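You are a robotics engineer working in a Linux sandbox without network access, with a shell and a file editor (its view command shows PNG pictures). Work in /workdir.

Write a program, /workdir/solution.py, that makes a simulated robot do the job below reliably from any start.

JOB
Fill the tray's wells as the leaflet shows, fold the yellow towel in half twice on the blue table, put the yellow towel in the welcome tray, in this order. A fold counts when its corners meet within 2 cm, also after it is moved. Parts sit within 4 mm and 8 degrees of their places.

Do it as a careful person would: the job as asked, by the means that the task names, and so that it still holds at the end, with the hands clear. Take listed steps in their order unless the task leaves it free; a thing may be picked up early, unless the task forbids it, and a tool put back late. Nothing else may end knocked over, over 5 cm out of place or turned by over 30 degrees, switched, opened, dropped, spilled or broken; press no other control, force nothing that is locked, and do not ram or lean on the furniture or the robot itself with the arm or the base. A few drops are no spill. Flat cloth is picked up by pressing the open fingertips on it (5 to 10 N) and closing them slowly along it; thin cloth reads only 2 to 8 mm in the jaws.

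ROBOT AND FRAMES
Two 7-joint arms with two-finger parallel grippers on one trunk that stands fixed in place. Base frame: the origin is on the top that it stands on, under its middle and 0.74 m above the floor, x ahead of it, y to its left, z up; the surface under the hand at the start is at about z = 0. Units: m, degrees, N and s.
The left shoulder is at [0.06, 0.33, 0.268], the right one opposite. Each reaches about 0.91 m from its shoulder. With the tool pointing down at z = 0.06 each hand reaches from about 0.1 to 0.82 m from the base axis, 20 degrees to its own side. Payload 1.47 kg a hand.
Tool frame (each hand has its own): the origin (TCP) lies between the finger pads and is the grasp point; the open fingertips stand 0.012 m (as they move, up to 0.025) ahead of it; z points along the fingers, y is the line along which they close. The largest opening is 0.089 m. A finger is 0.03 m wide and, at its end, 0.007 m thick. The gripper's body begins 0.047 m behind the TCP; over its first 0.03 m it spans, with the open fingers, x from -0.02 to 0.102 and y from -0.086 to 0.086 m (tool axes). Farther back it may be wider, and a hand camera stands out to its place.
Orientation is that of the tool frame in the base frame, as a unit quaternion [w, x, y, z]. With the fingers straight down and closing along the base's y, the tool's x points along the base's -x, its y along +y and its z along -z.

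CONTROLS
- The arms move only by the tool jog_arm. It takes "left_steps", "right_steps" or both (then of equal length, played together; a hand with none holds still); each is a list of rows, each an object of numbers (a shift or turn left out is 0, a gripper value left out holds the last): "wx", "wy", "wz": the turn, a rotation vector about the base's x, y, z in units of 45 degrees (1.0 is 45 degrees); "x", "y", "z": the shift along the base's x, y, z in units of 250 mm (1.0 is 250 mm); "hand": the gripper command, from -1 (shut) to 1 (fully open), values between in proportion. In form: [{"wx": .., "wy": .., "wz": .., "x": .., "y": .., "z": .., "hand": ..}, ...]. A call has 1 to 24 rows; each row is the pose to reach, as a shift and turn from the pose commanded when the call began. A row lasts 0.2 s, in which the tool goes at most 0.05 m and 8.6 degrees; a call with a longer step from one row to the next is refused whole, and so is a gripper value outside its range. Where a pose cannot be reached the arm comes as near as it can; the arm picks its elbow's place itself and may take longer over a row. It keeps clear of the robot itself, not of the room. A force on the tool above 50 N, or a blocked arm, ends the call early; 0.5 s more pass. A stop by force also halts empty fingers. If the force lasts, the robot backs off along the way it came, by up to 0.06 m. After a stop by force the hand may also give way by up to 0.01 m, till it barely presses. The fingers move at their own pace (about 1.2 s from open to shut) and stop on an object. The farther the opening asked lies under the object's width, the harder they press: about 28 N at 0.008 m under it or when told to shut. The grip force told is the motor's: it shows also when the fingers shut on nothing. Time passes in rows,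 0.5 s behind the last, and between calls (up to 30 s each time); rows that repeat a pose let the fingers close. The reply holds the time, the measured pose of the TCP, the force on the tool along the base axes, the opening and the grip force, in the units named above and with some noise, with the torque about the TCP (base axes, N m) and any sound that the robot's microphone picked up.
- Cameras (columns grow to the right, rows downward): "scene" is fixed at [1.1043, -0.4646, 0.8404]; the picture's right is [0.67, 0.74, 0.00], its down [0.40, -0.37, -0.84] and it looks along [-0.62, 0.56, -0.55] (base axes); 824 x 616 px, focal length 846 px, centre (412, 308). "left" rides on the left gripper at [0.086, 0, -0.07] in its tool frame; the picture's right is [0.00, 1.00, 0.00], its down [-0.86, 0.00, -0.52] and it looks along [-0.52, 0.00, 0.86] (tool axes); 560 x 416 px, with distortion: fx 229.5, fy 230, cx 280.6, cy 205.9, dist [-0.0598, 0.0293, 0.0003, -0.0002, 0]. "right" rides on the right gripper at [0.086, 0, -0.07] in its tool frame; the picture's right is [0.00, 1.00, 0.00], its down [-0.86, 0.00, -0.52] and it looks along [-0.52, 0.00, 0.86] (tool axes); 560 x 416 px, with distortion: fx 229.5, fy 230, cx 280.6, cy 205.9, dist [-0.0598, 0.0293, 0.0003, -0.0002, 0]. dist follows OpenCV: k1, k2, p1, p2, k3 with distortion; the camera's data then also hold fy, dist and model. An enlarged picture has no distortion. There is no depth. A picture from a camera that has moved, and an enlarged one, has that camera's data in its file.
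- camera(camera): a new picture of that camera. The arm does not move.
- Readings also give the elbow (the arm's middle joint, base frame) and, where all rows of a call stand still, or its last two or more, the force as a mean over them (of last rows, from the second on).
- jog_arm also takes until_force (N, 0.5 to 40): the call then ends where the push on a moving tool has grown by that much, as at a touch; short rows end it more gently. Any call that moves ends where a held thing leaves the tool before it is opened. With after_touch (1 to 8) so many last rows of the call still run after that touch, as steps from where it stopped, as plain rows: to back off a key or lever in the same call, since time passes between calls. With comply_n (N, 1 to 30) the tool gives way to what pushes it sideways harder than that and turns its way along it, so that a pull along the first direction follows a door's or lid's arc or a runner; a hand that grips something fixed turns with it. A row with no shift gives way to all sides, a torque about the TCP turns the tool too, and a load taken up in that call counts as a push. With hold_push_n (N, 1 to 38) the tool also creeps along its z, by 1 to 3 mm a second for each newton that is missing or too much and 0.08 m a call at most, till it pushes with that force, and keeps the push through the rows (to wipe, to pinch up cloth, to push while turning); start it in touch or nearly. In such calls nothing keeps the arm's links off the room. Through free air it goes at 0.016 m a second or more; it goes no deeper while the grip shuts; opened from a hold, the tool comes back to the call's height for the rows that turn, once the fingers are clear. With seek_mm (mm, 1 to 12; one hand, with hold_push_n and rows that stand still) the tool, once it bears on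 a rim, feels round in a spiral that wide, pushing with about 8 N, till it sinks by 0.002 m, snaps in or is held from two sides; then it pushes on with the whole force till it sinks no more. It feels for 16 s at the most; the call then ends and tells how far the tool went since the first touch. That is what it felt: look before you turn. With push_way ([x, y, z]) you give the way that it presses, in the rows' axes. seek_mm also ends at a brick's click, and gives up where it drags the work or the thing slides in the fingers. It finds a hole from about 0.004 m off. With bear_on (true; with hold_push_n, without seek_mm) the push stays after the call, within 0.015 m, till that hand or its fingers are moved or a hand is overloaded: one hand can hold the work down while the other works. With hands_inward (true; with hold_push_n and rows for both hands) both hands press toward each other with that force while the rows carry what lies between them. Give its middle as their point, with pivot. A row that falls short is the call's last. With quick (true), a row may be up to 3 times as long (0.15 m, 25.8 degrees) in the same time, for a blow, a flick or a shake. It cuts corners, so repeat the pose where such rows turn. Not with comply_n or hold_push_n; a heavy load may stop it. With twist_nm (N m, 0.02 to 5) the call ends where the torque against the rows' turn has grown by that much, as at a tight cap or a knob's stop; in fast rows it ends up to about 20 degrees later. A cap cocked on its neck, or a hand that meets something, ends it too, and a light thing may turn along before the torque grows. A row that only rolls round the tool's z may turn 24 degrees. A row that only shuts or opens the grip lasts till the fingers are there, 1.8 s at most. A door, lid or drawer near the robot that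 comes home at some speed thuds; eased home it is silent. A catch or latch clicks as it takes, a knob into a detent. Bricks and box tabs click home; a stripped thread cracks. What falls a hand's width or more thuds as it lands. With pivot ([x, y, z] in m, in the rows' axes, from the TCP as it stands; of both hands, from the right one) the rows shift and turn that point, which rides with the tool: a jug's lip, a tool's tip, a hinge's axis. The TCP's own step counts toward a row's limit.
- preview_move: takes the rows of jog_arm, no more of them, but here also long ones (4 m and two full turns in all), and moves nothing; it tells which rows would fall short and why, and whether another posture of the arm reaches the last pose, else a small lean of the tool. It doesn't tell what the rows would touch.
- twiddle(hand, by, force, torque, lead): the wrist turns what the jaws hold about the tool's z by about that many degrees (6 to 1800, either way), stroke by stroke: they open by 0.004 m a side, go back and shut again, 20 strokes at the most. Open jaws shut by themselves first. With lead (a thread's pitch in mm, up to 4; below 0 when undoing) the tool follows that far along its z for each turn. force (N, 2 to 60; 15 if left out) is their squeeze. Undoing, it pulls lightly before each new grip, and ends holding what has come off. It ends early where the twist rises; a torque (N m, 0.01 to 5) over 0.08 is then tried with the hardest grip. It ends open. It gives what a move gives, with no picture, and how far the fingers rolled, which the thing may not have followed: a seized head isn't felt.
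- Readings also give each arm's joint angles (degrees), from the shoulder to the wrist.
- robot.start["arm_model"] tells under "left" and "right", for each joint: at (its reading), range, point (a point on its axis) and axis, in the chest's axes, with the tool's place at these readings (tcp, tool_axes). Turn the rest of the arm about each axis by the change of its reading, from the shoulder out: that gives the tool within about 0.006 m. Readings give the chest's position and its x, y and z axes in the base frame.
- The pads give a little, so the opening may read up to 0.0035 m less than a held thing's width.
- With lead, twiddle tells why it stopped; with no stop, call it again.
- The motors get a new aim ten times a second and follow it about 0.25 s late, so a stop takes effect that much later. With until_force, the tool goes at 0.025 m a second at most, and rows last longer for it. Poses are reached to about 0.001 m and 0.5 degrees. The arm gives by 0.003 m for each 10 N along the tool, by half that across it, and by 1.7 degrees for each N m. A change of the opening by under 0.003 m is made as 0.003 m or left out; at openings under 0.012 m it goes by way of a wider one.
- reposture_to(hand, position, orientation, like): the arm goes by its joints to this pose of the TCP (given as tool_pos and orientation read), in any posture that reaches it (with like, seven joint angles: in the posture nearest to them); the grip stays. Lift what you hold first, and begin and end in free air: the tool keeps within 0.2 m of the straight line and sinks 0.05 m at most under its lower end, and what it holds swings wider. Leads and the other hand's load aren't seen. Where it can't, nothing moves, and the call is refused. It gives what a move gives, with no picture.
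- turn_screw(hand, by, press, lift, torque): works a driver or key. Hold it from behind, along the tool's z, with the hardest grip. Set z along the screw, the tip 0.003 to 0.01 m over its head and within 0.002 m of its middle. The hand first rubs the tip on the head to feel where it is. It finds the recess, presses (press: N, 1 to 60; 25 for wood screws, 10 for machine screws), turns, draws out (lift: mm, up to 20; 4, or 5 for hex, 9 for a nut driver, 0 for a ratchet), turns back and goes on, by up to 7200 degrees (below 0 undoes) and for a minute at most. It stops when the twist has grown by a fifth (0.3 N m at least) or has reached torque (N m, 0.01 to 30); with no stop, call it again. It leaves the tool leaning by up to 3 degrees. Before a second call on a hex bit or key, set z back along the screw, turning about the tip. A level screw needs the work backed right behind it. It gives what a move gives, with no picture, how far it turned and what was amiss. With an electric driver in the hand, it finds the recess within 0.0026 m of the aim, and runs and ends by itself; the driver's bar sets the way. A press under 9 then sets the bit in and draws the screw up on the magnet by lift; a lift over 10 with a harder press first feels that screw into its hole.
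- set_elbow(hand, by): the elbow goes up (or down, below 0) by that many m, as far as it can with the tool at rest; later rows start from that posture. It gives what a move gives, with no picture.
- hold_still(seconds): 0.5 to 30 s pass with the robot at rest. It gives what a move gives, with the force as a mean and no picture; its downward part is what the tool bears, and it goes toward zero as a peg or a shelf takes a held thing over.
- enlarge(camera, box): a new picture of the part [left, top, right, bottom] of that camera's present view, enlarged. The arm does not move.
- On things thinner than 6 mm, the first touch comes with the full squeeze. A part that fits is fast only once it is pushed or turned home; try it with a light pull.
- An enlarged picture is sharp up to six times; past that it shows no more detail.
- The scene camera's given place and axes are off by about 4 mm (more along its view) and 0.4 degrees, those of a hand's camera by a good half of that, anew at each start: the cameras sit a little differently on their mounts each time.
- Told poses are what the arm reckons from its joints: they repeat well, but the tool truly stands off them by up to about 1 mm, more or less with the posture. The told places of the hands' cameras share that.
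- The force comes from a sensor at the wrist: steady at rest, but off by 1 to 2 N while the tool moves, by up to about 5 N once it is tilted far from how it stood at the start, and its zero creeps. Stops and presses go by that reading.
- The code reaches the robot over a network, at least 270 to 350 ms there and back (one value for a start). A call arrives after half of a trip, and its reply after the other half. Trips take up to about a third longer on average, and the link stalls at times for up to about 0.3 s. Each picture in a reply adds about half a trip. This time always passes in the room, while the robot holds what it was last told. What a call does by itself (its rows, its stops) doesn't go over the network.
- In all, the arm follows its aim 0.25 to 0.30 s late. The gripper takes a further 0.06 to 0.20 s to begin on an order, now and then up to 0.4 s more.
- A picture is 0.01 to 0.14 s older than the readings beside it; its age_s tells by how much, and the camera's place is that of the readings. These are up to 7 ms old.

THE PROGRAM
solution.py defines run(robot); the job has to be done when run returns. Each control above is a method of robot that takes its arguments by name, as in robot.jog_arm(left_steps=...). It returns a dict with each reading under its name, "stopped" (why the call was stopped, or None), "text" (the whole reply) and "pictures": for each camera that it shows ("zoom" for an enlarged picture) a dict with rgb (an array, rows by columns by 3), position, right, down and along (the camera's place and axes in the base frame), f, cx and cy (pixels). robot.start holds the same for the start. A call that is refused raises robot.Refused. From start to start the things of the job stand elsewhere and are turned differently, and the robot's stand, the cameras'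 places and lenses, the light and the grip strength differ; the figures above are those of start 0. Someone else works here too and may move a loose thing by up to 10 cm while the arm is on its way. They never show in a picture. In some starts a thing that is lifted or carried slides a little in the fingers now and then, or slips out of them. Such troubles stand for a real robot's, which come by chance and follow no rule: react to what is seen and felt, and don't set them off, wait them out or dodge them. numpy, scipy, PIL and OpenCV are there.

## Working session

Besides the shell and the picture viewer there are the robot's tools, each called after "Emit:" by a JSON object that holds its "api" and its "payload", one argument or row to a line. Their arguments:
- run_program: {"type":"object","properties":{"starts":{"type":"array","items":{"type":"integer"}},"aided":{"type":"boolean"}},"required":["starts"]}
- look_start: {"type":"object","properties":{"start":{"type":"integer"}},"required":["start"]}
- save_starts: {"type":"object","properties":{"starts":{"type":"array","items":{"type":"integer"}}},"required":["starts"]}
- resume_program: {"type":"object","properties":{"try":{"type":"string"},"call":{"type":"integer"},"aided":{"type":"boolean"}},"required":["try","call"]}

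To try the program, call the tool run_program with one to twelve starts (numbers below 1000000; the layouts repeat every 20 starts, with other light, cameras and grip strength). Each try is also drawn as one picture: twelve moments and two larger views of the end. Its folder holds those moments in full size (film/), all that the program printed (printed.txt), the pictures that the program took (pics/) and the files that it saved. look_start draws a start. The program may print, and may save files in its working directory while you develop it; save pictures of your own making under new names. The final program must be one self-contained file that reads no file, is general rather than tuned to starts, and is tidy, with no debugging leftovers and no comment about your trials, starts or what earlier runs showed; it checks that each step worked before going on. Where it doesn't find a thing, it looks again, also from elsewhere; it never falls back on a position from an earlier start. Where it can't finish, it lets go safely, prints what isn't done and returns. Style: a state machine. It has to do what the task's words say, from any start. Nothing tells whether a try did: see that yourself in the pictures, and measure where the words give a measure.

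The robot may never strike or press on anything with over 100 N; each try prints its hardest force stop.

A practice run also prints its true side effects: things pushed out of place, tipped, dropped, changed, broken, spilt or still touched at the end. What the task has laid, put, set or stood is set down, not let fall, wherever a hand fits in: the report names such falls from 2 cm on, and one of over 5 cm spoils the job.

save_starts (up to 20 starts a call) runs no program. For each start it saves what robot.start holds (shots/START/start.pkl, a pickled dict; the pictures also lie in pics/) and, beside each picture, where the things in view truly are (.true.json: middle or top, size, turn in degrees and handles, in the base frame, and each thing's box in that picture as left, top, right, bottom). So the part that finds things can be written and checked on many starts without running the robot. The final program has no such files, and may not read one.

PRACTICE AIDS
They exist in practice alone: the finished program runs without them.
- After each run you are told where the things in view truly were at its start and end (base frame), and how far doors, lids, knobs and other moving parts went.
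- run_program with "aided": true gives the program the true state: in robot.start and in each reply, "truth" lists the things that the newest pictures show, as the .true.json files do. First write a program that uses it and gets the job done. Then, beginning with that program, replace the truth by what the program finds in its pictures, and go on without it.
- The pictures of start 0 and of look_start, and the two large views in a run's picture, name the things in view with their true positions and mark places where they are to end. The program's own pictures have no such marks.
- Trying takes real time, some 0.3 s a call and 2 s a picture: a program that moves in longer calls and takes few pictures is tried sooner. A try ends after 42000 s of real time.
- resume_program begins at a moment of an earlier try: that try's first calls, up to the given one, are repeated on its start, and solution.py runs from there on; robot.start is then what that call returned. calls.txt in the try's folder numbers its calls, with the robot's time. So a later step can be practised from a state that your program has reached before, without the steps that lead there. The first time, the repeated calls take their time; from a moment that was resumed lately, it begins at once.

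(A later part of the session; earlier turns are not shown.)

View /workdir/view/a.jpg

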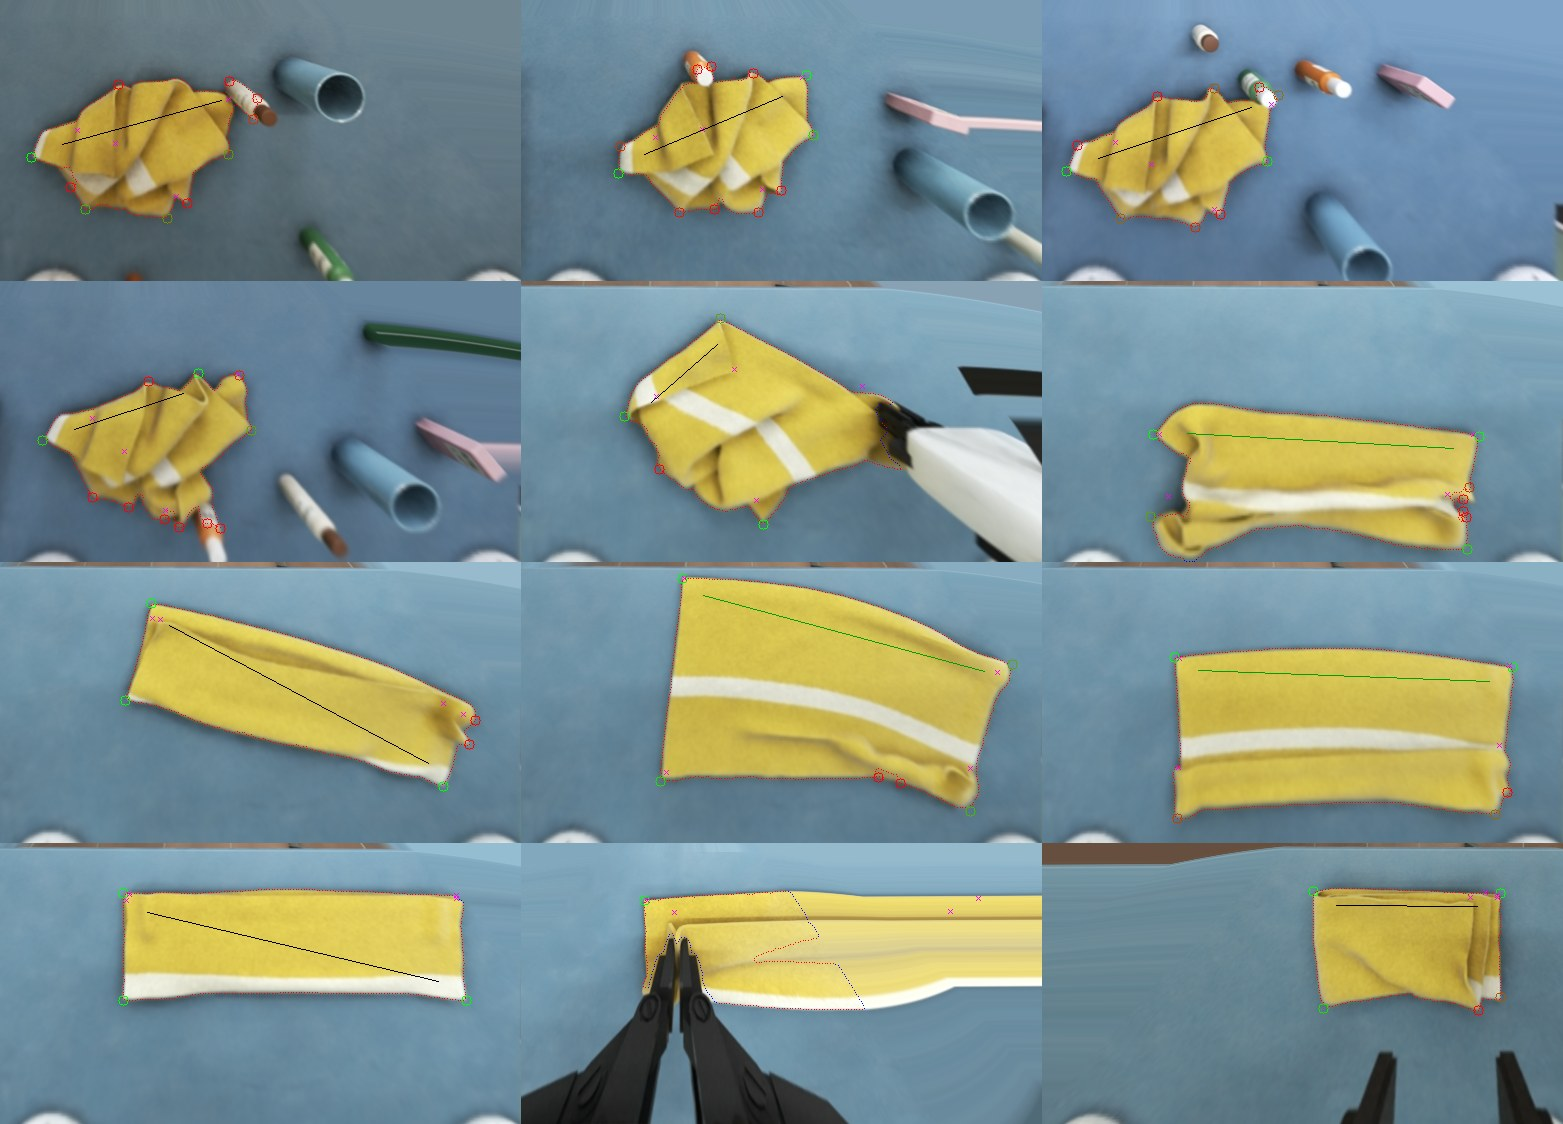

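```bash
cd /workdir/dev; ls -la; wc -l p*.py; cat p1_motion.py
```

```text
total 1196
drwxr-xr-x 3 agent agent   4096 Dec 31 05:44 .
drwxr-xr-x 8 agent agent   4096 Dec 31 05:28 ..
drwxr-xr-x 2 agent agent   4096 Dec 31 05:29 __pycache__
-rw-r--r-- 1 agent agent   2472 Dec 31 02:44 dat.py
-rw-r--r-- 1 agent agent   2012 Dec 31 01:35 dbg.py
-rw-r--r-- 1 agent agent   1558 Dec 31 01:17 kin.py
-rwxr-xr-x 1 agent agent    283 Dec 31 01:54 lg
-rw-r--r-- 1 agent agent   5723 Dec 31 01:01 lib0.py
-rw-r--r-- 1 agent agent   4395 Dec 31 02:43 lying.pkl
-rw-r--r-- 1 agent agent   1023 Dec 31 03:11 mm.py
-rw-r--r-- 1 agent agent    864 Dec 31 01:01 mont.py
-rw-r--r-- 1 agent agent    922 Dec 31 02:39 mounts.pkl
-rw-r--r-- 1 agent agent   3493 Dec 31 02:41 mounts2.pkl
-rw-r--r-- 1 agent agent  19662 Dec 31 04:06 p1_motion.py
-rw-r--r-- 1 agent agent   7016 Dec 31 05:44 p2_view.py
-rw-r--r-- 1 agent agent   4646 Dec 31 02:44 p3_things.py
-rw-r--r-- 1 agent agent   7753 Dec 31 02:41 p3b_fit.py
-rw-r--r-- 1 agent agent  10468 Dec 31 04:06 p3c_find.py
-rw-r--r-- 1 agent agent   6031 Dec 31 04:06 p4_plan.py
-rw-r--r-- 1 agent agent   8008 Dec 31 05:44 p5_outline.py
-rw-r--r-- 1 agent agent 915686 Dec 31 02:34 prevq.pkl
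-rw-r--r-- 1 agent agent    434 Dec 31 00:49 t1.py
-rw-r--r-- 1 agent agent   2347 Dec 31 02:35 t10.py
-rw-r--r-- 1 agent agent   2397 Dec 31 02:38 t11.py
-rw-r--r-- 1 agent agent    644 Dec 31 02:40 t12.py
-rw-r--r-- 1 agent agent    477 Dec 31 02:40 t13.py
-rw-r--r-- 1 agent agent   3125 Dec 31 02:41 t14.py
-rw-r--r-- 1 agent agent   1784 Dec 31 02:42 t15.py
-rw-r--r-- 1 agent agent    508 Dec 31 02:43 t16.py
-rw-r--r-- 1 agent agent    841 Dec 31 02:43 t17.py
-rw-r--r-- 1 agent agent    770 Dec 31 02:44 t18.py
-rw-r--r-- 1 agent agent    518 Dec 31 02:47 t19.py
-rw-r--r-- 1 agent agent   2012 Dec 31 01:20 t2.py
-rw-r--r-- 1 agent agent    925 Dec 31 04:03 t20.py
-rw-r--r-- 1 agent agent    948 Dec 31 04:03 t21.py
-rw-r--r-- 1 agent agent   1417 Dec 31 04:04 t22.py
-rw-r--r-- 1 agent agent    830 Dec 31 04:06 t23.py
-rw-r--r-- 1 agent agent    757 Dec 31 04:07 t24.py
-rw-r--r-- 1 agent agent   1486 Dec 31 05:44 t25.py
-rw-r--r-- 1 agent agent    492 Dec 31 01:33 t3.py
-rw-r--r-- 1 agent agent   1361 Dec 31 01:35 t4.py
-rw-r--r-- 1 agent agent   2017 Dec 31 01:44 t5.py
-rw-r--r-- 1 agent agent    395 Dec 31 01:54 t6.py
-rw-r--r-- 1 agent agent   1214 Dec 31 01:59 t7.py
-rw-r--r-- 1 agent agent   1332 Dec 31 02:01 t8.py
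-rw-r--r-- 1 agent agent   1048 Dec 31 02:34 t9.py
-rw-r--r-- 1 agent agent   1217 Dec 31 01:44 tl.py
-rw-r--r-- 1 agent agent      1 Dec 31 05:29 variant.txt
-rw-r--r-- 1 agent agent   1450 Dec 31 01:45 x1.py
-rw-r--r-- 1 agent agent   1675 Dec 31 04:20 x10.py
-rw-r--r-- 1 agent agent   1782 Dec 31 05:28 x11.py
-rw-r--r-- 1 agent agent   1756 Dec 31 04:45 x12.py
-rw-r--r-- 1 agent agent   1724 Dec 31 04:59 x13.py
-rw-r--r-- 1 agent agent    989 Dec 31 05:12 x14.py
-rw-r--r-- 1 agent agent   1544 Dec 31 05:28 x15.py
-rw-r--r-- 1 agent agent   3812 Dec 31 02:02 x2.py
-rw-r--r-- 1 agent agent   2131 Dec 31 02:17 x3.py
-rw-r--r-- 1 agent agent   2093 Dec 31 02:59 x4.py
-rw-r--r-- 1 agent agent   1261 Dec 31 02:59 x5.py
-rw-r--r-- 1 agent agent   1251 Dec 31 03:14 x6.py
-rw-r--r-- 1 agent agent   1456 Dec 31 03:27 x7.py
-rw-r--r-- 1 agent agent   1299 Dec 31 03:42 x8.py
-rw-r--r-- 1 agent agent    501 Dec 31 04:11 x9.py
  442 p1_motion.py
  144 p2_view.py
   95 p3_things.py
  154 p3b_fit.py
  198 p3c_find.py
  136 p4_plan.py
  153 p5_outline.py
 1322 total
import copy
import itertools
from collections import namedtuple

import cv2
import numpy as np
from scipy import ndimage
from scipy.optimize import least_squares
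from scipy.spatial import ConvexHull
from scipy.spatial.transform import Rotation

# ----------------------------------------------------------------------------
# Geometry
# ----------------------------------------------------------------------------

HANDS = ("left", "right")
OTHER = {"left": "right", "right": "left"}
SIDE = {"left": 1.0, "right": -1.0}
SHOULDER = {"left": np.array([0.06, 0.33]), "right": np.array([0.06, -0.33])}
FULL_OPENING = 0.089
ELBOW_MIN_X = -0.03          # farther back, the elbow would meet the wall
UP = np.array([0.0, 0.0, 1.0])

Pose = namedtuple("Pose", "p R")


class Setback(Exception):
    """A step did not work; the state machine looks again and retries."""


class OutOfReach(Setback):
    """An arm cannot make a move."""


def wrap(angle, period=360.0):
    return (angle + period / 2) % period - period / 2


def heading(v):
    return float(np.degrees(np.arctan2(v[1], v[0])))


def direction(angle):
    return np.array([np.cos(np.radians(angle)), np.sin(np.radians(angle))])


def unit(v):
    return np.asarray(v, float) / max(np.linalg.norm(v), 1e-12)


def at(xy, z):
    return np.array([xy[0], xy[1], z], float)


def turn(vector):
    """Rotation matrix of a rotation vector in degrees."""
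    return Rotation.from_rotvec(vector, degrees=True).as_matrix()


def turn_between(R0, R1):
    """Rotation vector (degrees) that takes orientation R0 to R1."""
    return Rotation.from_matrix(R1 @ R0.T).as_rotvec(degrees=True)


def downward(yaw, pitch=0.0, roll=0.0):
    """Fingers down, the camera side (tool x) toward yaw; pitch swings the tips to that side."""
    c, s = direction(yaw)
    level = np.array([[c, s, 0.0], [s, -c, 0.0], [0.0, 0.0, -1.0]])
    return level @ turn([0.0, pitch, 0.0]) @ turn([roll, 0.0, 0.0])


def compose(a, b):
    return Pose(a.p + a.R @ b.p, a.R @ b.R)


def inverse(a):
    return Pose(-a.R.T @ a.p, a.R.T)


def placed(pose, points):
    return pose.p + np.asarray(points) @ pose.R.T


def standing(p, yaw):
    return Pose(np.asarray(p, float), turn([0.0, 0.0, yaw]))


def raised(pose, by):
    return Pose(pose.p + by * UP, pose.R)


def azimuth(hand, p):
    return heading(np.asarray(p)[:2] - SHOULDER[hand])


def tip_reach(opening):
    """How far the fingertips stand ahead of the TCP at this opening."""
    sine = -0.151 + opening / 0.11
    return 0.025 - 0.055 * (0.9885 - np.sqrt(1 - sine ** 2))


def rows_between(a, b, step):
    angle = np.linalg.norm(turn_between(a.R, b.R))
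    return max(1, int(np.ceil(max(np.linalg.norm(b.p - a.p) / step, angle / 7.5))))


def line(a, b, step=0.04, rows=None):
    """Poses along the straight way from a to b, without a."""
    rows = rows or rows_between(a, b, step)
    spin = turn_between(a.R, b.R)
    return [Pose(a.p + (b.p - a.p) * k / rows, turn(spin * k / rows) @ a.R) for k in range(1, rows + 1)]


def polyline(poses, step=0.04):
    return [pose for a, b in zip(poses, poses[1:]) for pose in line(a, b, step)]


def arc(hand, a, b, wide=False):
    """A way from a to b round the shoulder that never winds the wrist past its stop.

    It keeps back from the table's front, unless it is to go wide round the arm's base.
    """
    def polar(pose):
        lean = Rotation.align_vectors([pose.R[:, 2]], [-UP])[0]
        angle = azimuth(hand, pose.p)
        wrist = wrap(heading(lean.inv().apply(pose.R[:, 0])) - angle)
        radius = np.linalg.norm(pose.p[:2] - SHOULDER[hand])
        return np.array([angle, radius, pose.p[2], wrist, *lean.as_rotvec(degrees=True)])

    first, last = polar(a), polar(b)
    swing = abs(last[0] - first[0])

    def pose_at(u):
        c = first + (last - first) * u
        radius = c[1] + max(0.0, (0.42 if wide else 0.33) - c[1]) * min(1.0, 4 * u, 4 * (1 - u)) * (swing > 25.0 or wide)
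        if not wide:
            radius = min(radius, (max(a.p[0], b.p[0], 0.39) - SHOULDER[hand][0]) / max(direction(c[0])[0], 0.1))
        return Pose(at(SHOULDER[hand] + radius * direction(c[0]), c[2]), turn(c[4:]) @ downward(c[0] + c[3]))

    fine = [pose_at(u) for u in np.linspace(0, 1, 41)]
    effort = [max(np.linalg.norm(n.p - m.p) / 0.045, np.linalg.norm(turn_between(m.R, n.R)) / 7.5, 1e-6)
              for m, n in zip(fine, fine[1:])]
    total = np.concatenate([[0.0], np.cumsum(effort)])
    marks = np.linspace(0, total[-1], int(np.ceil(total[-1])) + 1)[1:]
    return [pose_at(u) for u in np.interp(marks, total, np.linspace(0, 1, 41))]


def staging(hand, pose):
    """A free pose on the way to or from this one, where the arm can change its posture."""
    angle = azimuth(hand, pose.p)
    free = SIDE[hand] * np.clip(SIDE[hand] * angle, -25.0, 45.0)
    return Pose(at(SHOULDER[hand] + 0.44 * direction(free), max(pose.p[2], 0.26)), turn([0.0, 0.0, free - angle]) @ pose.R)


def way_in(hand, path):
    free = staging(hand, path[0])
    return [free] + arc(hand, free, path[0]) + path[1:]


# ----------------------------------------------------------------------------
# Arms
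# ----------------------------------------------------------------------------

# Balls (x, y, z, radius; tool frame) that cover the gripper's body, its camera and the wrist.
HAND_BALLS = np.array([[0.0, 0.0, -0.085, 0.04], [0.0, 0.0, -0.14, 0.047], [0.0, 0.0, -0.2, 0.048],
                       [0.0, 0.0, -0.255, 0.052], [0.078, 0.0, -0.072, 0.026], [-0.038, 0.0, -0.11, 0.028],
                       [0.0, 0.052, -0.062, 0.024], [0.0, -0.052, -0.062, 0.024]])


def pillar_gaps(points, pillars):
    """Distances of points from upright cylinders (x, y, radius, top) that stand on the table."""
    across = np.linalg.norm(points[..., None, :2] - pillars[:, :2], axis=-1) - pillars[:, 2]
    above = points[..., None, 2] - pillars[:, 3]
    return np.where(above > 0, np.hypot(np.maximum(across, 0.0), above), across).min(-1)


def furniture_gaps(points):
    """Distances of points from the table, the wall, the arms' bases, the camera post and the leaflet."""
    x, y, z = np.moveaxis(points, -1, 0)
    feet = np.array([[0.02, 0.0, 0.043, 0.1], [*SHOULDER["left"], 0.052, 0.32], [*SHOULDER["right"], 0.052, 0.32],
                     [*SHOULDER["left"], 0.066, 0.012], [*SHOULDER["right"], 0.066, 0.012]])
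    post = np.hypot(x - 0.018 + 0.16 * z, y) - 0.017
    leaflet = np.maximum(0.834 * (x - 0.047) + 0.551 * z, 0.39 - y)
    return np.min([z, x + 0.17, pillar_gaps(points, feet), post, leaflet], 0)


class ArmModel:
    """Foresees an arm's joints along a path, for many postures at once."""

    def __init__(self, hand, model, chest):
        self.hand = hand
        self.zero = np.array(model["at"])
        self.limits = np.array(model["range"])
        self.points = np.array(model["point"]) + chest
        self.axes = np.array([unit(axis) for axis in model["axis"]])
        self.tcp = np.array(model["tcp"]) + chest
        self.tool = Rotation.from_matrix(np.array(model["tool_axes"]).T).as_matrix()
        self.cross = np.array([np.cross(np.eye(3), axis) for axis in self.axes])
        self.neighbour = None    # the balls that cover the other arm

    def forward(self, q):
        """Joint points, joint axes, TCP and tool orientation for postures q (n by 7)."""
        angles = np.radians(q - self.zero)[:, :, None, None]
        spins = np.eye(3) + np.sin(angles) * self.cross + (1 - np.cos(angles)) * (self.cross @ self.cross)
        R, shift = np.tile(np.eye(3), (len(q), 1, 1)), np.zeros((len(q), 3))
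        points, axes = [], []
        for j in range(7):
            points.append(R @ self.points[j] + shift)
            axes.append(R @ self.axes[j])
            R = R @ spins[:, j]
            shift = points[-1] - R @ self.points[j]
        return np.stack(points, 1), np.stack(axes, 1), R @ self.tcp + shift, R @ self.tool

    def solve(self, q, pose, rounds=2, keep_first=False):
        """Least joint motion from q toward the pose, as the arm itself moves; also the miss."""
        q = q.copy()
        for done in range(rounds + 1):
            points, axes, tcp, R = self.forward(q)
            error = np.hstack([pose.p - tcp, Rotation.from_matrix(pose.R @ R.transpose(0, 2, 1)).as_rotvec()])
            if done == rounds:
                return q, np.linalg.norm(error * [1, 1, 1, 0.1, 0.1, 0.1], axis=1)
            Jt = np.concatenate([np.cross(axes, tcp[:, None] - points), axes], 2)
            if keep_first:
                Jt[:, 0] = 0.0
            gram = Jt.transpose(0, 2, 1) @ Jt + 1e-6 * np.eye(6)
            step = np.degrees(Jt @ np.linalg.solve(gram, error[..., None]))[..., 0]
            q += step / np.maximum(1.0, np.abs(step).max(1, keepdims=True) / 25.0)

    def balls(self, q):
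        """Centres and radii of balls that cover the hand, the forearm and the upper arm, and the elbow."""
        points, axes, tcp, R = self.forward(q)
        shoulder, elbow, wrist = points[:, None, 1], points[:, None, 3], points[:, None, 5]
        centres = [tcp[:, None] + HAND_BALLS[:, :3] @ R.transpose(0, 2, 1),
                   wrist + SIDE[self.hand] * np.arange(0.0, 0.31, 0.06)[:, None] * axes[:, None, 4],
                   elbow + np.linspace(0.0, 0.8, 5)[:, None] * (shoulder - elbow),
                   shoulder + np.array([[-0.05], [0.05]]) * axes[:, None, 1]]
        return np.hstack(centres), np.concatenate([HAND_BALLS[:, 3], [0.058] * 6, [0.07] * 7]), points

    def margin(self, q):
        """Room (m) left to the furniture, the other arm and the joint stops; below 0 there is none."""
        centres, radii, points = self.balls(q)
        elbow, lower = points[:, 3], slice(0, len(HAND_BALLS) + 6)
        room = 2 * (furniture_gaps(centres[:, lower]) - radii[lower]).min(1) - 0.012
        others, other_radii = self.neighbour
        apart = (np.linalg.norm(centres[:, :, None] - others, axis=3) - radii[:, None] - other_radii).min((1, 2))
        wall = np.minimum(elbow[:, 0] - ELBOW_MIN_X, points[:, 2, 0] - ELBOW_MIN_X + 0.04)
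        post = np.hypot(elbow[:, 0] - 0.02 + 0.16 * elbow[:, 2], elbow[:, 1]) - 0.085
        stops = np.minimum(q - self.limits[:, 0], self.limits[:, 1] - q).min(1)
        stretch = q[:, 3] - 32.0
        height = elbow[:, 2] - np.where(elbow[:, 1] > 0.4, 0.38, 0.28)
        return np.min([room, apart - 0.005, wall, post, height, (stops - 1.5) * 0.004, stretch * 0.002], 0)

    def postures(self, pose):
        """Elbow-up postures that reach the pose, with the elbow swung to various sides."""
        sign = -SIDE[self.hand]
        toward = azimuth(self.hand, pose.p - 0.25 * pose.R[:, 2])
        swings = np.arange(-105.0, 106.0, 15.0)
        q = np.zeros((len(swings), 7))
        q[:] = [0.0, -15.0, 0.0, 115.0, 0.0, 70.0, -sign * wrap(heading(pose.R[:, 1]) + 90.0 - toward)]
        q[:, 0], q[:, 2] = sign * (toward + swings), -sign * swings * 0.8
        q, miss = self.solve(q, pose, rounds=14, keep_first=True)
        q[:, 6] = wrap(q[:, 6])
        return q[(miss < 0.001) & (self.margin(q) > 0) & (np.abs(q[:, 4]) < 120) & (q[:, 5] > 5)]

    def trace(self, q, path):
        """The postures at the end of a jogged path and the least margin on the way."""
        margin = np.full(len(q), 1.0)
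        for pose in path:
            q, miss = self.solve(q, pose)
            margin = np.minimum(margin, np.where(miss < 0.004, self.margin(q), -1.0))
        return q, margin

    def good_postures(self, path, near):
        """The postures at path[0] from which the rest can be jogged, the safest first."""
        q = self.postures(path[0])
        if not len(q):
            return q
        margin = np.minimum(self.margin(q), self.trace(q, path[1:])[1])
        merit = np.minimum(margin, 0.04) - 5e-5 * np.abs(q - near).sum(1) - 1e-4 * np.abs(q[:, 4])
        return q[[k for k in np.argsort(-merit) if margin[k] > 0]]

    def joint_route(self, q0, q1):
        """Postures to pass on a joint move from q0 to q1 that stays high and off the wall, or None."""
        allowed = min(0.0, self.margin(q0[None])[0]) - 0.004
        sign = -SIDE[self.hand]
        toward = np.mean([azimuth(self.hand, p) for p in self.forward(np.array([q0, q1]))[2]])
        stretched = np.array([sign * toward, 12.0, 0.0, 95.0, 0.0, 73.0, (q0[6] + q1[6]) / 2])
        for stops in ([q0, q1], [q0, stretched, q1]):
            route = []
            for a, b in zip(stops, stops[1:]):
                q = np.linspace(a, b, 17)
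                tcp = self.forward(q)[2]
                if self.margin(q).min() < allowed or tcp[:, 2].min() < 0.19:
                    break
                wide = np.linalg.norm(tcp - np.linspace(tcp[0], tcp[-1], 17), axis=1).max() > 0.15
                route += [q[8], b] if wide or tcp[:, 2].min() < tcp[[0, -1], 2].min() - 0.03 else [b]
            else:
                return np.array(route)
        return None


class Body:
    """The robot's controls, in base-frame poses and openings."""

    def __init__(self, robot):
        self.robot = robot
        self.state = robot.start
        chest = np.array(robot.start["chest position"])
        self.arms = {hand: ArmModel(hand, robot.start["arm_model"][hand], chest) for hand in HANDS}
        self.side_by_side = False    # while the hands move together, only the other arm's shoulder is in the way

    def arm(self, hand):
        """The hand's arm model, with the other arm where it is now."""
        centres, radii, _ = self.arms[OTHER[hand]].balls(self.joints(OTHER[hand])[None])
        some = slice(-2, None) if self.side_by_side else slice(None)
        self.arms[hand].neighbour = centres[0, some], radii[some]
        return self.arms[hand]

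    def call(self, control, **arguments):
        try:
            reply = getattr(self.robot, control)(**arguments)
        except self.robot.Refused as refusal:
            raise Setback(f"{control} was refused: {refusal}") from None
        if "left_tool_pos" in reply:
            self.state = reply
        return reply

    def pose(self, hand):
        w, x, y, z = self.state[hand + "_orientation"]
        return Pose(np.array(self.state[hand + "_tool_pos"]), Rotation.from_quat([x, y, z, w]).as_matrix())

    def joints(self, hand):
        return np.array(self.state[hand + "_joint angles"])

    def opening(self, hand):
        return self.state[hand + "_opening"]

    def grip_force(self, hand):
        return self.state[hand + "_grasp_force"]

    def force(self, hand):
        return np.array(self.state[hand + "_ft_force"])

    def rows(self, hand, path, opening=None):
        here, rows = self.pose(hand), []
        for pose in path:
            values = np.concatenate([(pose.p - here.p) / 0.25, turn_between(here.R, pose.R) / 45.0])
            rows.append(dict(zip(("x", "y", "z", "wx", "wy", "wz"), values.tolist())))
            if opening is not None:
                rows[-1]["hand"] = self.grip_value(opening)
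        return rows

    @staticmethod
    def grip_value(opening):
        return float(np.clip(2 * opening / FULL_OPENING - 1, -1, 1))

    def jog(self, paths, opening=None, **options):
        """Plays the hands' paths together. True if an until_force touch ended them."""
        length = max(len(path) for path in paths.values())
        paths = {hand: path + path[-1:] * (length - len(path)) for hand, path in paths.items()}
        for first in range(0, length, 23):
            steps = {}
            for hand, path in paths.items():
                part = path[first:first + 23]
                lead_in = line(self.pose(hand), part[0], step=0.049)[:-1]
                steps[hand + "_steps"] = self.rows(hand, lead_in[:1] + part, opening)
            longest = max(map(len, steps.values()))
            steps = {key: rows + rows[-1:] * (longest - len(rows)) for key, rows in steps.items()}
            stopped = self.call("jog_arm", **steps, **options)["stopped"]
            if stopped and "until_force" in options and "as was asked" in stopped:
                return True
            if stopped:
                raise Setback(stopped.split(";")[0])
            for hand, path in paths.items():
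                if np.linalg.norm(self.pose(hand).p - path[first:first + 23][-1].p) > 0.012:
                    raise OutOfReach(f"the {hand} hand fell short of its aim")
        return False

    def move(self, targets, opening=None, step=0.04, **options):
        """Straight moves of one or both hands that end together."""
        rows = max(rows_between(self.pose(hand), pose, step) for hand, pose in targets.items())
        paths = {hand: line(self.pose(hand), pose, rows=rows) for hand, pose in targets.items()}
        return self.jog(paths, opening, **options)

    def shifted(self, hand, shift):
        here = self.pose(hand)
        return Pose(here.p + shift, here.R)

    def grip(self, hands, opening):
        self.call("jog_arm", **{hand + "_steps": [{"hand": self.grip_value(opening)}] for hand in hands})

    def can_do(self, hand, path):
        """Whether the arm can come in to path[0] and jog the rest in one posture."""
        return len(self.arm(hand).good_postures(way_in(hand, path), self.joints(hand))) > 0

    def can_jog(self, hand, path, ask=True):
        """Whether the arm can jog this path from its present posture."""
        arm, q = self.arm(hand), self.joints(hand)[None]
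        if arm.trace(q, path)[1][0] < min(0.0, arm.margin(q)[0] - 0.003):
            return False
        if not ask or self.side_by_side:
            return True
        some = [path[k] for k in np.unique(np.linspace(0, len(path) - 1, 24).round().astype(int))]
        reply = self.call("preview_move", **{hand + "_steps": self.rows(hand, some)})
        return "fall short" not in reply["text"]

    def route(self, hand, plan):
        """A path to plan[0] that leaves the arm fit for the rest of the plan; it may change its posture first."""
        for wide in (False, True):
            path = arc(hand, self.pose(hand), plan[0], wide)
            if self.can_jog(hand, path + plan):
                return path
        way = way_in(hand, plan)
        goals = self.arm(hand).good_postures(way, self.joints(hand))
        for goal in goals[:3]:
            self.reposture(hand, goal)
            if self.can_jog(hand, way):
                return way[:len(way) - len(plan) + 1]
        raise OutOfReach(f"the {hand} arm has no safe way there")

    def travel(self, plans, opening=None):
        """Takes each hand through free air to plan[0], in a posture fit for the rest of its plan."""
        self.jog({hand: self.route(hand, plan) for hand, plan in plans.items()}, opening)

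    def reposture(self, hand, goal):
        """Goes by the joints to this posture, from a free place."""
        here = self.pose(hand)
        free = staging(hand, here)
        if np.linalg.norm(here.p - free.p) > 0.1 or here.p[2] < 0.2:
            outward = arc(hand, here, free)
            self.jog({hand: outward[:max([1] + [n for n in range(1, len(outward) + 1)
                                                if self.can_jog(hand, outward[:n], ask=False)])]})
        arm = self.arm(hand)
        route = arm.joint_route(self.joints(hand), goal)
        if route is None:
            return
        _, _, tcps, turns = arm.forward(route)
        for q, p, R in zip(route, tcps, turns):
            x, y, z, w = Rotation.from_matrix(R).as_quat().tolist()
            reply = self.call("reposture_to", hand=hand, position=p.tolist(), orientation=[w, x, y, z], like=q.tolist())
            if reply["stopped"]:
                raise Setback(reply["stopped"].split(";")[0])
```

```bash
cd /workdir/dev; cat p2_view.py p3_things.py
```

```text
from p1_motion import *
#<
# ----------------------------------------------------------------------------
# Pictures
# ----------------------------------------------------------------------------

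TABLE_FRONT = 0.51
CAMERA_IN_TOOL = np.array([0.086, 0.0, -0.07])


class Grid:
    """A raster on a level plane: columns along u, rows along v (u turned left)."""

    def __init__(self, middle, size, cell, angle=0.0):
        self.cell = cell
        self.axes = np.array([direction(angle), direction(angle + 90.0)])
        self.shape = (int(size[1] / cell) + 1, int(size[0] / cell) + 1)
        self.origin = np.asarray(middle, float)[:2] - (np.array(self.shape[::-1]) - 1) * cell / 2 @ self.axes

    def to_xy(self, cells):
        return self.origin + np.asarray(cells, float) * self.cell @ self.axes

    def to_cell(self, xy):
        return (np.asarray(xy, float)[..., :2] - self.origin) @ self.axes.T / self.cell

    def points(self, z):
        xy = self.to_xy(np.stack(np.meshgrid(np.arange(self.shape[1]), np.arange(self.shape[0])), -1))
        return np.dstack([xy, np.full(self.shape, z)])

    def read(self, raster, xy):
        cells = self.to_cell(xy)
        return ndimage.map_coordinates(raster.astype(np.float32), [cells[..., 1], cells[..., 0]], order=1)


class View:
    """A picture with its camera. Colours are told relative to the table's blue."""

    def __init__(self, picture, mount=None, usual_table_colour=(108.0, 131.0, 151.0)):
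        self.told_position = np.array(picture["position"], float)
        told = np.array([picture["right"], picture["down"], picture["along"]], float)
        self.told_axes = Rotation.from_matrix(told).as_matrix()
        self.focal = np.array([picture["f"], picture.get("fy", picture["f"])])
        self.centre = np.array([picture["cx"], picture["cy"]])
        self.dist = picture.get("dist")
        self.remount(np.zeros(6) if mount is None else mount)
        self.rgb = cv2.GaussianBlur(picture["rgb"].astype(np.float32), (0, 0), 0.7) + 4.0
        self.size = np.array(self.rgb.shape[1::-1])
        self.table_colour = self.find_table_colour(usual_table_colour)
        self.shades = (self.rgb / self.table_colour.mean()).astype(np.float32)
        red, green, blue = np.moveaxis(np.log(self.rgb / self.table_colour), 2, 0)
        # warmth, greenness and lightness; all three are 0 on the table
        self.tones = np.dstack([red - blue, green - (red + blue) / 2, (red + green + blue) / 3]).astype(np.float32)
        self.likeness = {}

    def colour(self, *names):
        """For each pixel, how well it fits any of these colours."""
        if names not in self.likeness:
            self.likeness[names] = np.max([COLOURS[name](*np.moveaxis(self.tones, 2, 0)) for name in names], 0)
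        return self.likeness[names]

    def remount(self, mount):
        """Corrects the told camera place by a shift (m) and a turn (degrees) in its own axes."""
        self.position = self.told_position + mount[:3] @ self.told_axes
        self.axes = turn(mount[3:]) @ self.told_axes

    def find_table_colour(self, usual):
        spots = Grid((0.25, 0.25), (0.5, 1.2), 0.008).points(0.0).reshape(-1, 3)
        colours = self.sample(self.rgb, spots[self.sees(spots)])
        colours = colours[(colours[:, 2] > 1.1 * colours[:, 0]) & (colours[:, 2] > 50)]
        return np.median(colours, 0) if len(colours) > 20 else np.array(usual)

    def project(self, points):
        local = (np.asarray(points, float) - self.position) @ self.axes.T
        plane = local[..., :2] / np.maximum(local[..., 2:], 1e-3)
        if self.dist is not None:
            k1, k2, p1, p2, k3 = self.dist
            x, y = plane[..., 0], plane[..., 1]
            r = np.minimum(x * x + y * y, 4.0)
            plane = np.stack([x * k + 2 * p1 * x * y + p2 * (r + 2 * x * x),
                              y * k + p1 * (r + 2 * y * y) + 2 * p2 * x * y], -1)
        return plane * self.focal + self.centre - 0.5

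    def rays(self, pixels):
        plane = (np.asarray(pixels, float) + 0.5 - self.centre) / self.focal
        if self.dist is not None:
            plane = cv2.undistortPoints(plane.reshape(-1, 1, 2), np.eye(3), np.array(self.dist, float)).reshape(plane.shape)
        return np.concatenate([plane, np.ones(plane.shape[:-1] + (1,))], -1) @ self.axes

    def on_level(self, pixels, z):
        rays = self.rays(pixels)
        return self.position + rays * ((z - self.position[2]) / np.minimum(rays[..., 2:], -1e-3))

    def sees(self, points, border=2):
        pixels = self.project(points)
        ahead = (np.asarray(points) - self.position) @ self.axes[2] > 0.02
        return ahead & np.all((pixels >= border) & (pixels <= self.size - 1 - border), -1)

    @staticmethod
    def read(image, pixels):
        flat = np.clip(pixels, -1e4, 1e4).astype(np.float32).reshape(-1, 2)
        padded = np.zeros((-(-max(len(flat), 1) // 1024) * 1024, 2), np.float32)
        padded[:len(flat)] = flat
        values = cv2.remap(image, padded.reshape(-1, 1024, 2), None, cv2.INTER_LINEAR, borderMode=cv2.BORDER_REPLICATE)
        return values.reshape(len(padded), -1)[:len(flat)].reshape(pixels.shape[:-1] + image.shape[2:])

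    def sample(self, image, points):
        return self.read(image, self.project(points))


def ramp(values, zero, one):
    return np.clip((values - zero) / (one - zero), 0.0, 1.0)


def band(values, low, high, soft):
    return ramp(values, low - soft, low) * ramp(values, high + soft, high)


# How well a pixel's warmth w, greenness g and lightness l fit each colour, from 0 to 1.
COLOURS = {
    "blue": lambda w, g, l: ramp(w, 0.3, 0.2) * band(g - 0.3 * np.minimum(w, 0) + 0.05 * np.maximum(l, 0), 0.052, 0.2, 0.025),
    "hollow": lambda w, g, l: COLOURS["blue"](w, g, l) * ramp(l, 0.2, -0.1),
    "green": lambda w, g, l: ramp(g, 0.18, 0.27) * ramp(w, 0.75, 0.6),
    "orange": lambda w, g, l: ramp(w, 1.15, 1.35) * ramp(g, 0.18, 0.11),
    "pink": lambda w, g, l: ramp(g, -0.075, -0.115) * band(w, 0.38, 0.68, 0.12),
    "brown": lambda w, g, l: ramp(g, 0.0, -0.04) * band(w, 0.85, 1.3, 0.2) * ramp(l, 0.2, 0.0),
    "label": lambda w, g, l: band(g, -0.07, 0.03, 0.04) * band(w, 0.33, 0.6, 0.12),
    "white": lambda w, g, l: COLOURS["label"](w, g, l) * ramp(l, -0.5, 0.0),
    "oak": lambda w, g, l: band(w, 0.75, 1.6, 0.15) * band(g, -0.01, 0.11, 0.04),
    "yellow": lambda w, g, l: ramp(w, 0.6, 0.8) * ramp(g - 0.07 * w, 0.04, 0.08),
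    "stripe": lambda w, g, l: band(w, 0.27, 0.7, 0.08) * band(g, -0.06, 0.2, 0.03) * ramp(l, -0.45, -0.25),
    "black": lambda w, g, l: ramp(l, -0.8, -1.0) * band(w, 0.1, 0.7, 0.1),
}


def disc(radius):
    return cv2.getStructuringElement(cv2.MORPH_ELLIPSE, (2 * int(radius) + 1,) * 2)


def largest_blob(mask):
    count, labels, stats, _ = cv2.connectedComponentsWithStats(mask.astype(np.uint8))
    if count < 2:
        return np.zeros(mask.shape, bool)
    return labels == 1 + np.argmax(stats[1:, cv2.CC_STAT_AREA])
from p2_view import *
#<
# ----------------------------------------------------------------------------
# The parts and the tray
# ----------------------------------------------------------------------------

TRAY_HALF = np.array([0.15, 0.16])
TRAY_RIM, WELL_TOP, TRAY_FLOOR = 0.034, 0.030, 0.006
WELL_ROW = -0.104            # the wells' x in the tray's frame
BED_MIDDLE = 0.038           # the x of the towel's compartment


def lathe(profile):
    """Points of a body turned about z, from its (radius, z) profile in mm."""
    circle = direction(np.arange(0.0, 360.0, 7.5)).T
    return np.array([[*(radius * c), z] for radius, z in profile for c in circle]) / 1000


def bottle(radius, shoulder, neck, top, colour, cap_colour):
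    """A bottle's body and cap, from its measures in mm."""
    body = [(radius, 0.0), (radius, shoulder), (0.7 * radius + 2.9, 0.4 * shoulder + 0.6 * neck), (9.6, neck)]
    return [(lathe(body), colour), (lathe([(9.1, neck), (9.1, top - 0.7), (8.4, top)]), cap_colour)]


def rounded_box(size, radius):
    """Points of a box with rounded edges that stands on z = 0, from its size in mm."""
    ways = np.array([unit(way) for way in itertools.product((0, 1, 2), repeat=3) if any(way)])
    corner = np.array(size) / 2 - radius + radius * ways
    points = np.vstack([corner * signs for signs in itertools.product((-1, 1), repeat=3)])
    return (points + [0, 0, size[2] / 2]) / 1000


class Part:
    """A part's shape (convex pieces with their colours) and its well. Its origin is under its foot."""

    def __init__(self, name, pieces, grip_height, well_y, well_half, step):
        self.name, self.pieces, self.grip_height = name, pieces, grip_height
        self.well, self.well_half = np.array([WELL_ROW, well_y]), np.array(well_half)
        self.step = step         # it looks alike when turned by multiples of this angle
        self.points = np.vstack([points for points, _ in pieces])
        self.half = self.points.max(0)[:2]
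        self.height = self.points[:, 2].max()
        self.is_round = step < 90
        self.middle = self.height / 2 * UP
        self.skin, self.normals, self.paints = self.sample_skin()

    def sample_skin(self):
        """Points all over the surface, their normals and the colours that each may have."""
        ways = Rotation.random(90, random_state=1).apply(UP) * [*self.half, self.height / 2]
        faces = ConvexHull(self.points).equations
        along = ways @ faces[:, :3].T
        reach = np.where(along > 1e-9, -(faces[:, 3] + faces[:, :3] @ self.middle) / np.maximum(along, 1e-9), np.inf)
        skin, normals = self.middle + 0.9 * reach.min(1)[:, None] * ways, faces[reach.argmin(1), :3]
        (body, colour), (_, top_colour) = self.pieces[0], self.pieces[-1]
        paints = []
        for point, normal in zip(skin, normals):
            level = point[2] / body[:, 2].max()
            if level > 1 or normal[2] > 0.9:
                paints.append((top_colour,))
                point[:2] *= 0.75 if level > 1 else 1.0
            elif len(self.pieces) == 1 and abs(normal[1]) > 0.9 and level > 0.42 and abs(point[0]) < 0.018:
                paints.append(("label",))
            else:
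                paints.append((colour, "label") if top_colour in ("white", "brown") and level > 0.35 else (colour,))
        return skin, normals, paints

    def width(self, across):
        return float(np.ptp(self.points @ across))

    def pillars(self, pose):
        """Upright cylinders that cover the part at this pose."""
        radius, spare = self.half[1], self.half[0] - self.half[1]
        spots = placed(pose, [[x, 0.0, z] for x in {-spare, 0.0, spare} for z in np.linspace(0.1, 0.9, 4) * self.height])
        top = placed(pose, self.points)[:, 2].max()
        return np.array([[x, y, radius + 0.001, top] for x, y, _ in spots])


# In the leaflet's order.
PARTS = [
    Part("tumbler", [(lathe([(27.4, 0), (28.1, 84.6)]), "blue"), (lathe([(25.7, 84.7)]), "hollow")],
         0.062, 0.1156, (0.0285, 0.0285), 15),
    Part("shampoo", bottle(15.4, 53.4, 61.0, 77.2, "green", "white"), 0.054, 0.0487, (0.0165, 0.0165), 15),
    Part("gel", bottle(14.1, 60.6, 67.8, 84.2, "orange", "white"), 0.056, -0.0043, (0.0152, 0.0152), 15),
    Part("lotion", bottle(13.1, 67.5, 74.6, 91.2, "white", "brown"), 0.060, -0.0553, (0.014, 0.014), 15),
    Part("soap", [(rounded_box((48.4, 18.9, 61.3), 2.2), "pink")], 0.055, -0.1099, (0.0256, 0.0106), 180),
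]


def seat(part, tray, spin=0.0):
    """The part's pose in its well."""
    return compose(tray, standing(at(part.well, TRAY_FLOOR), spin))


def is_upright(pose):
    return pose.R[2, 2] > 0.95
```

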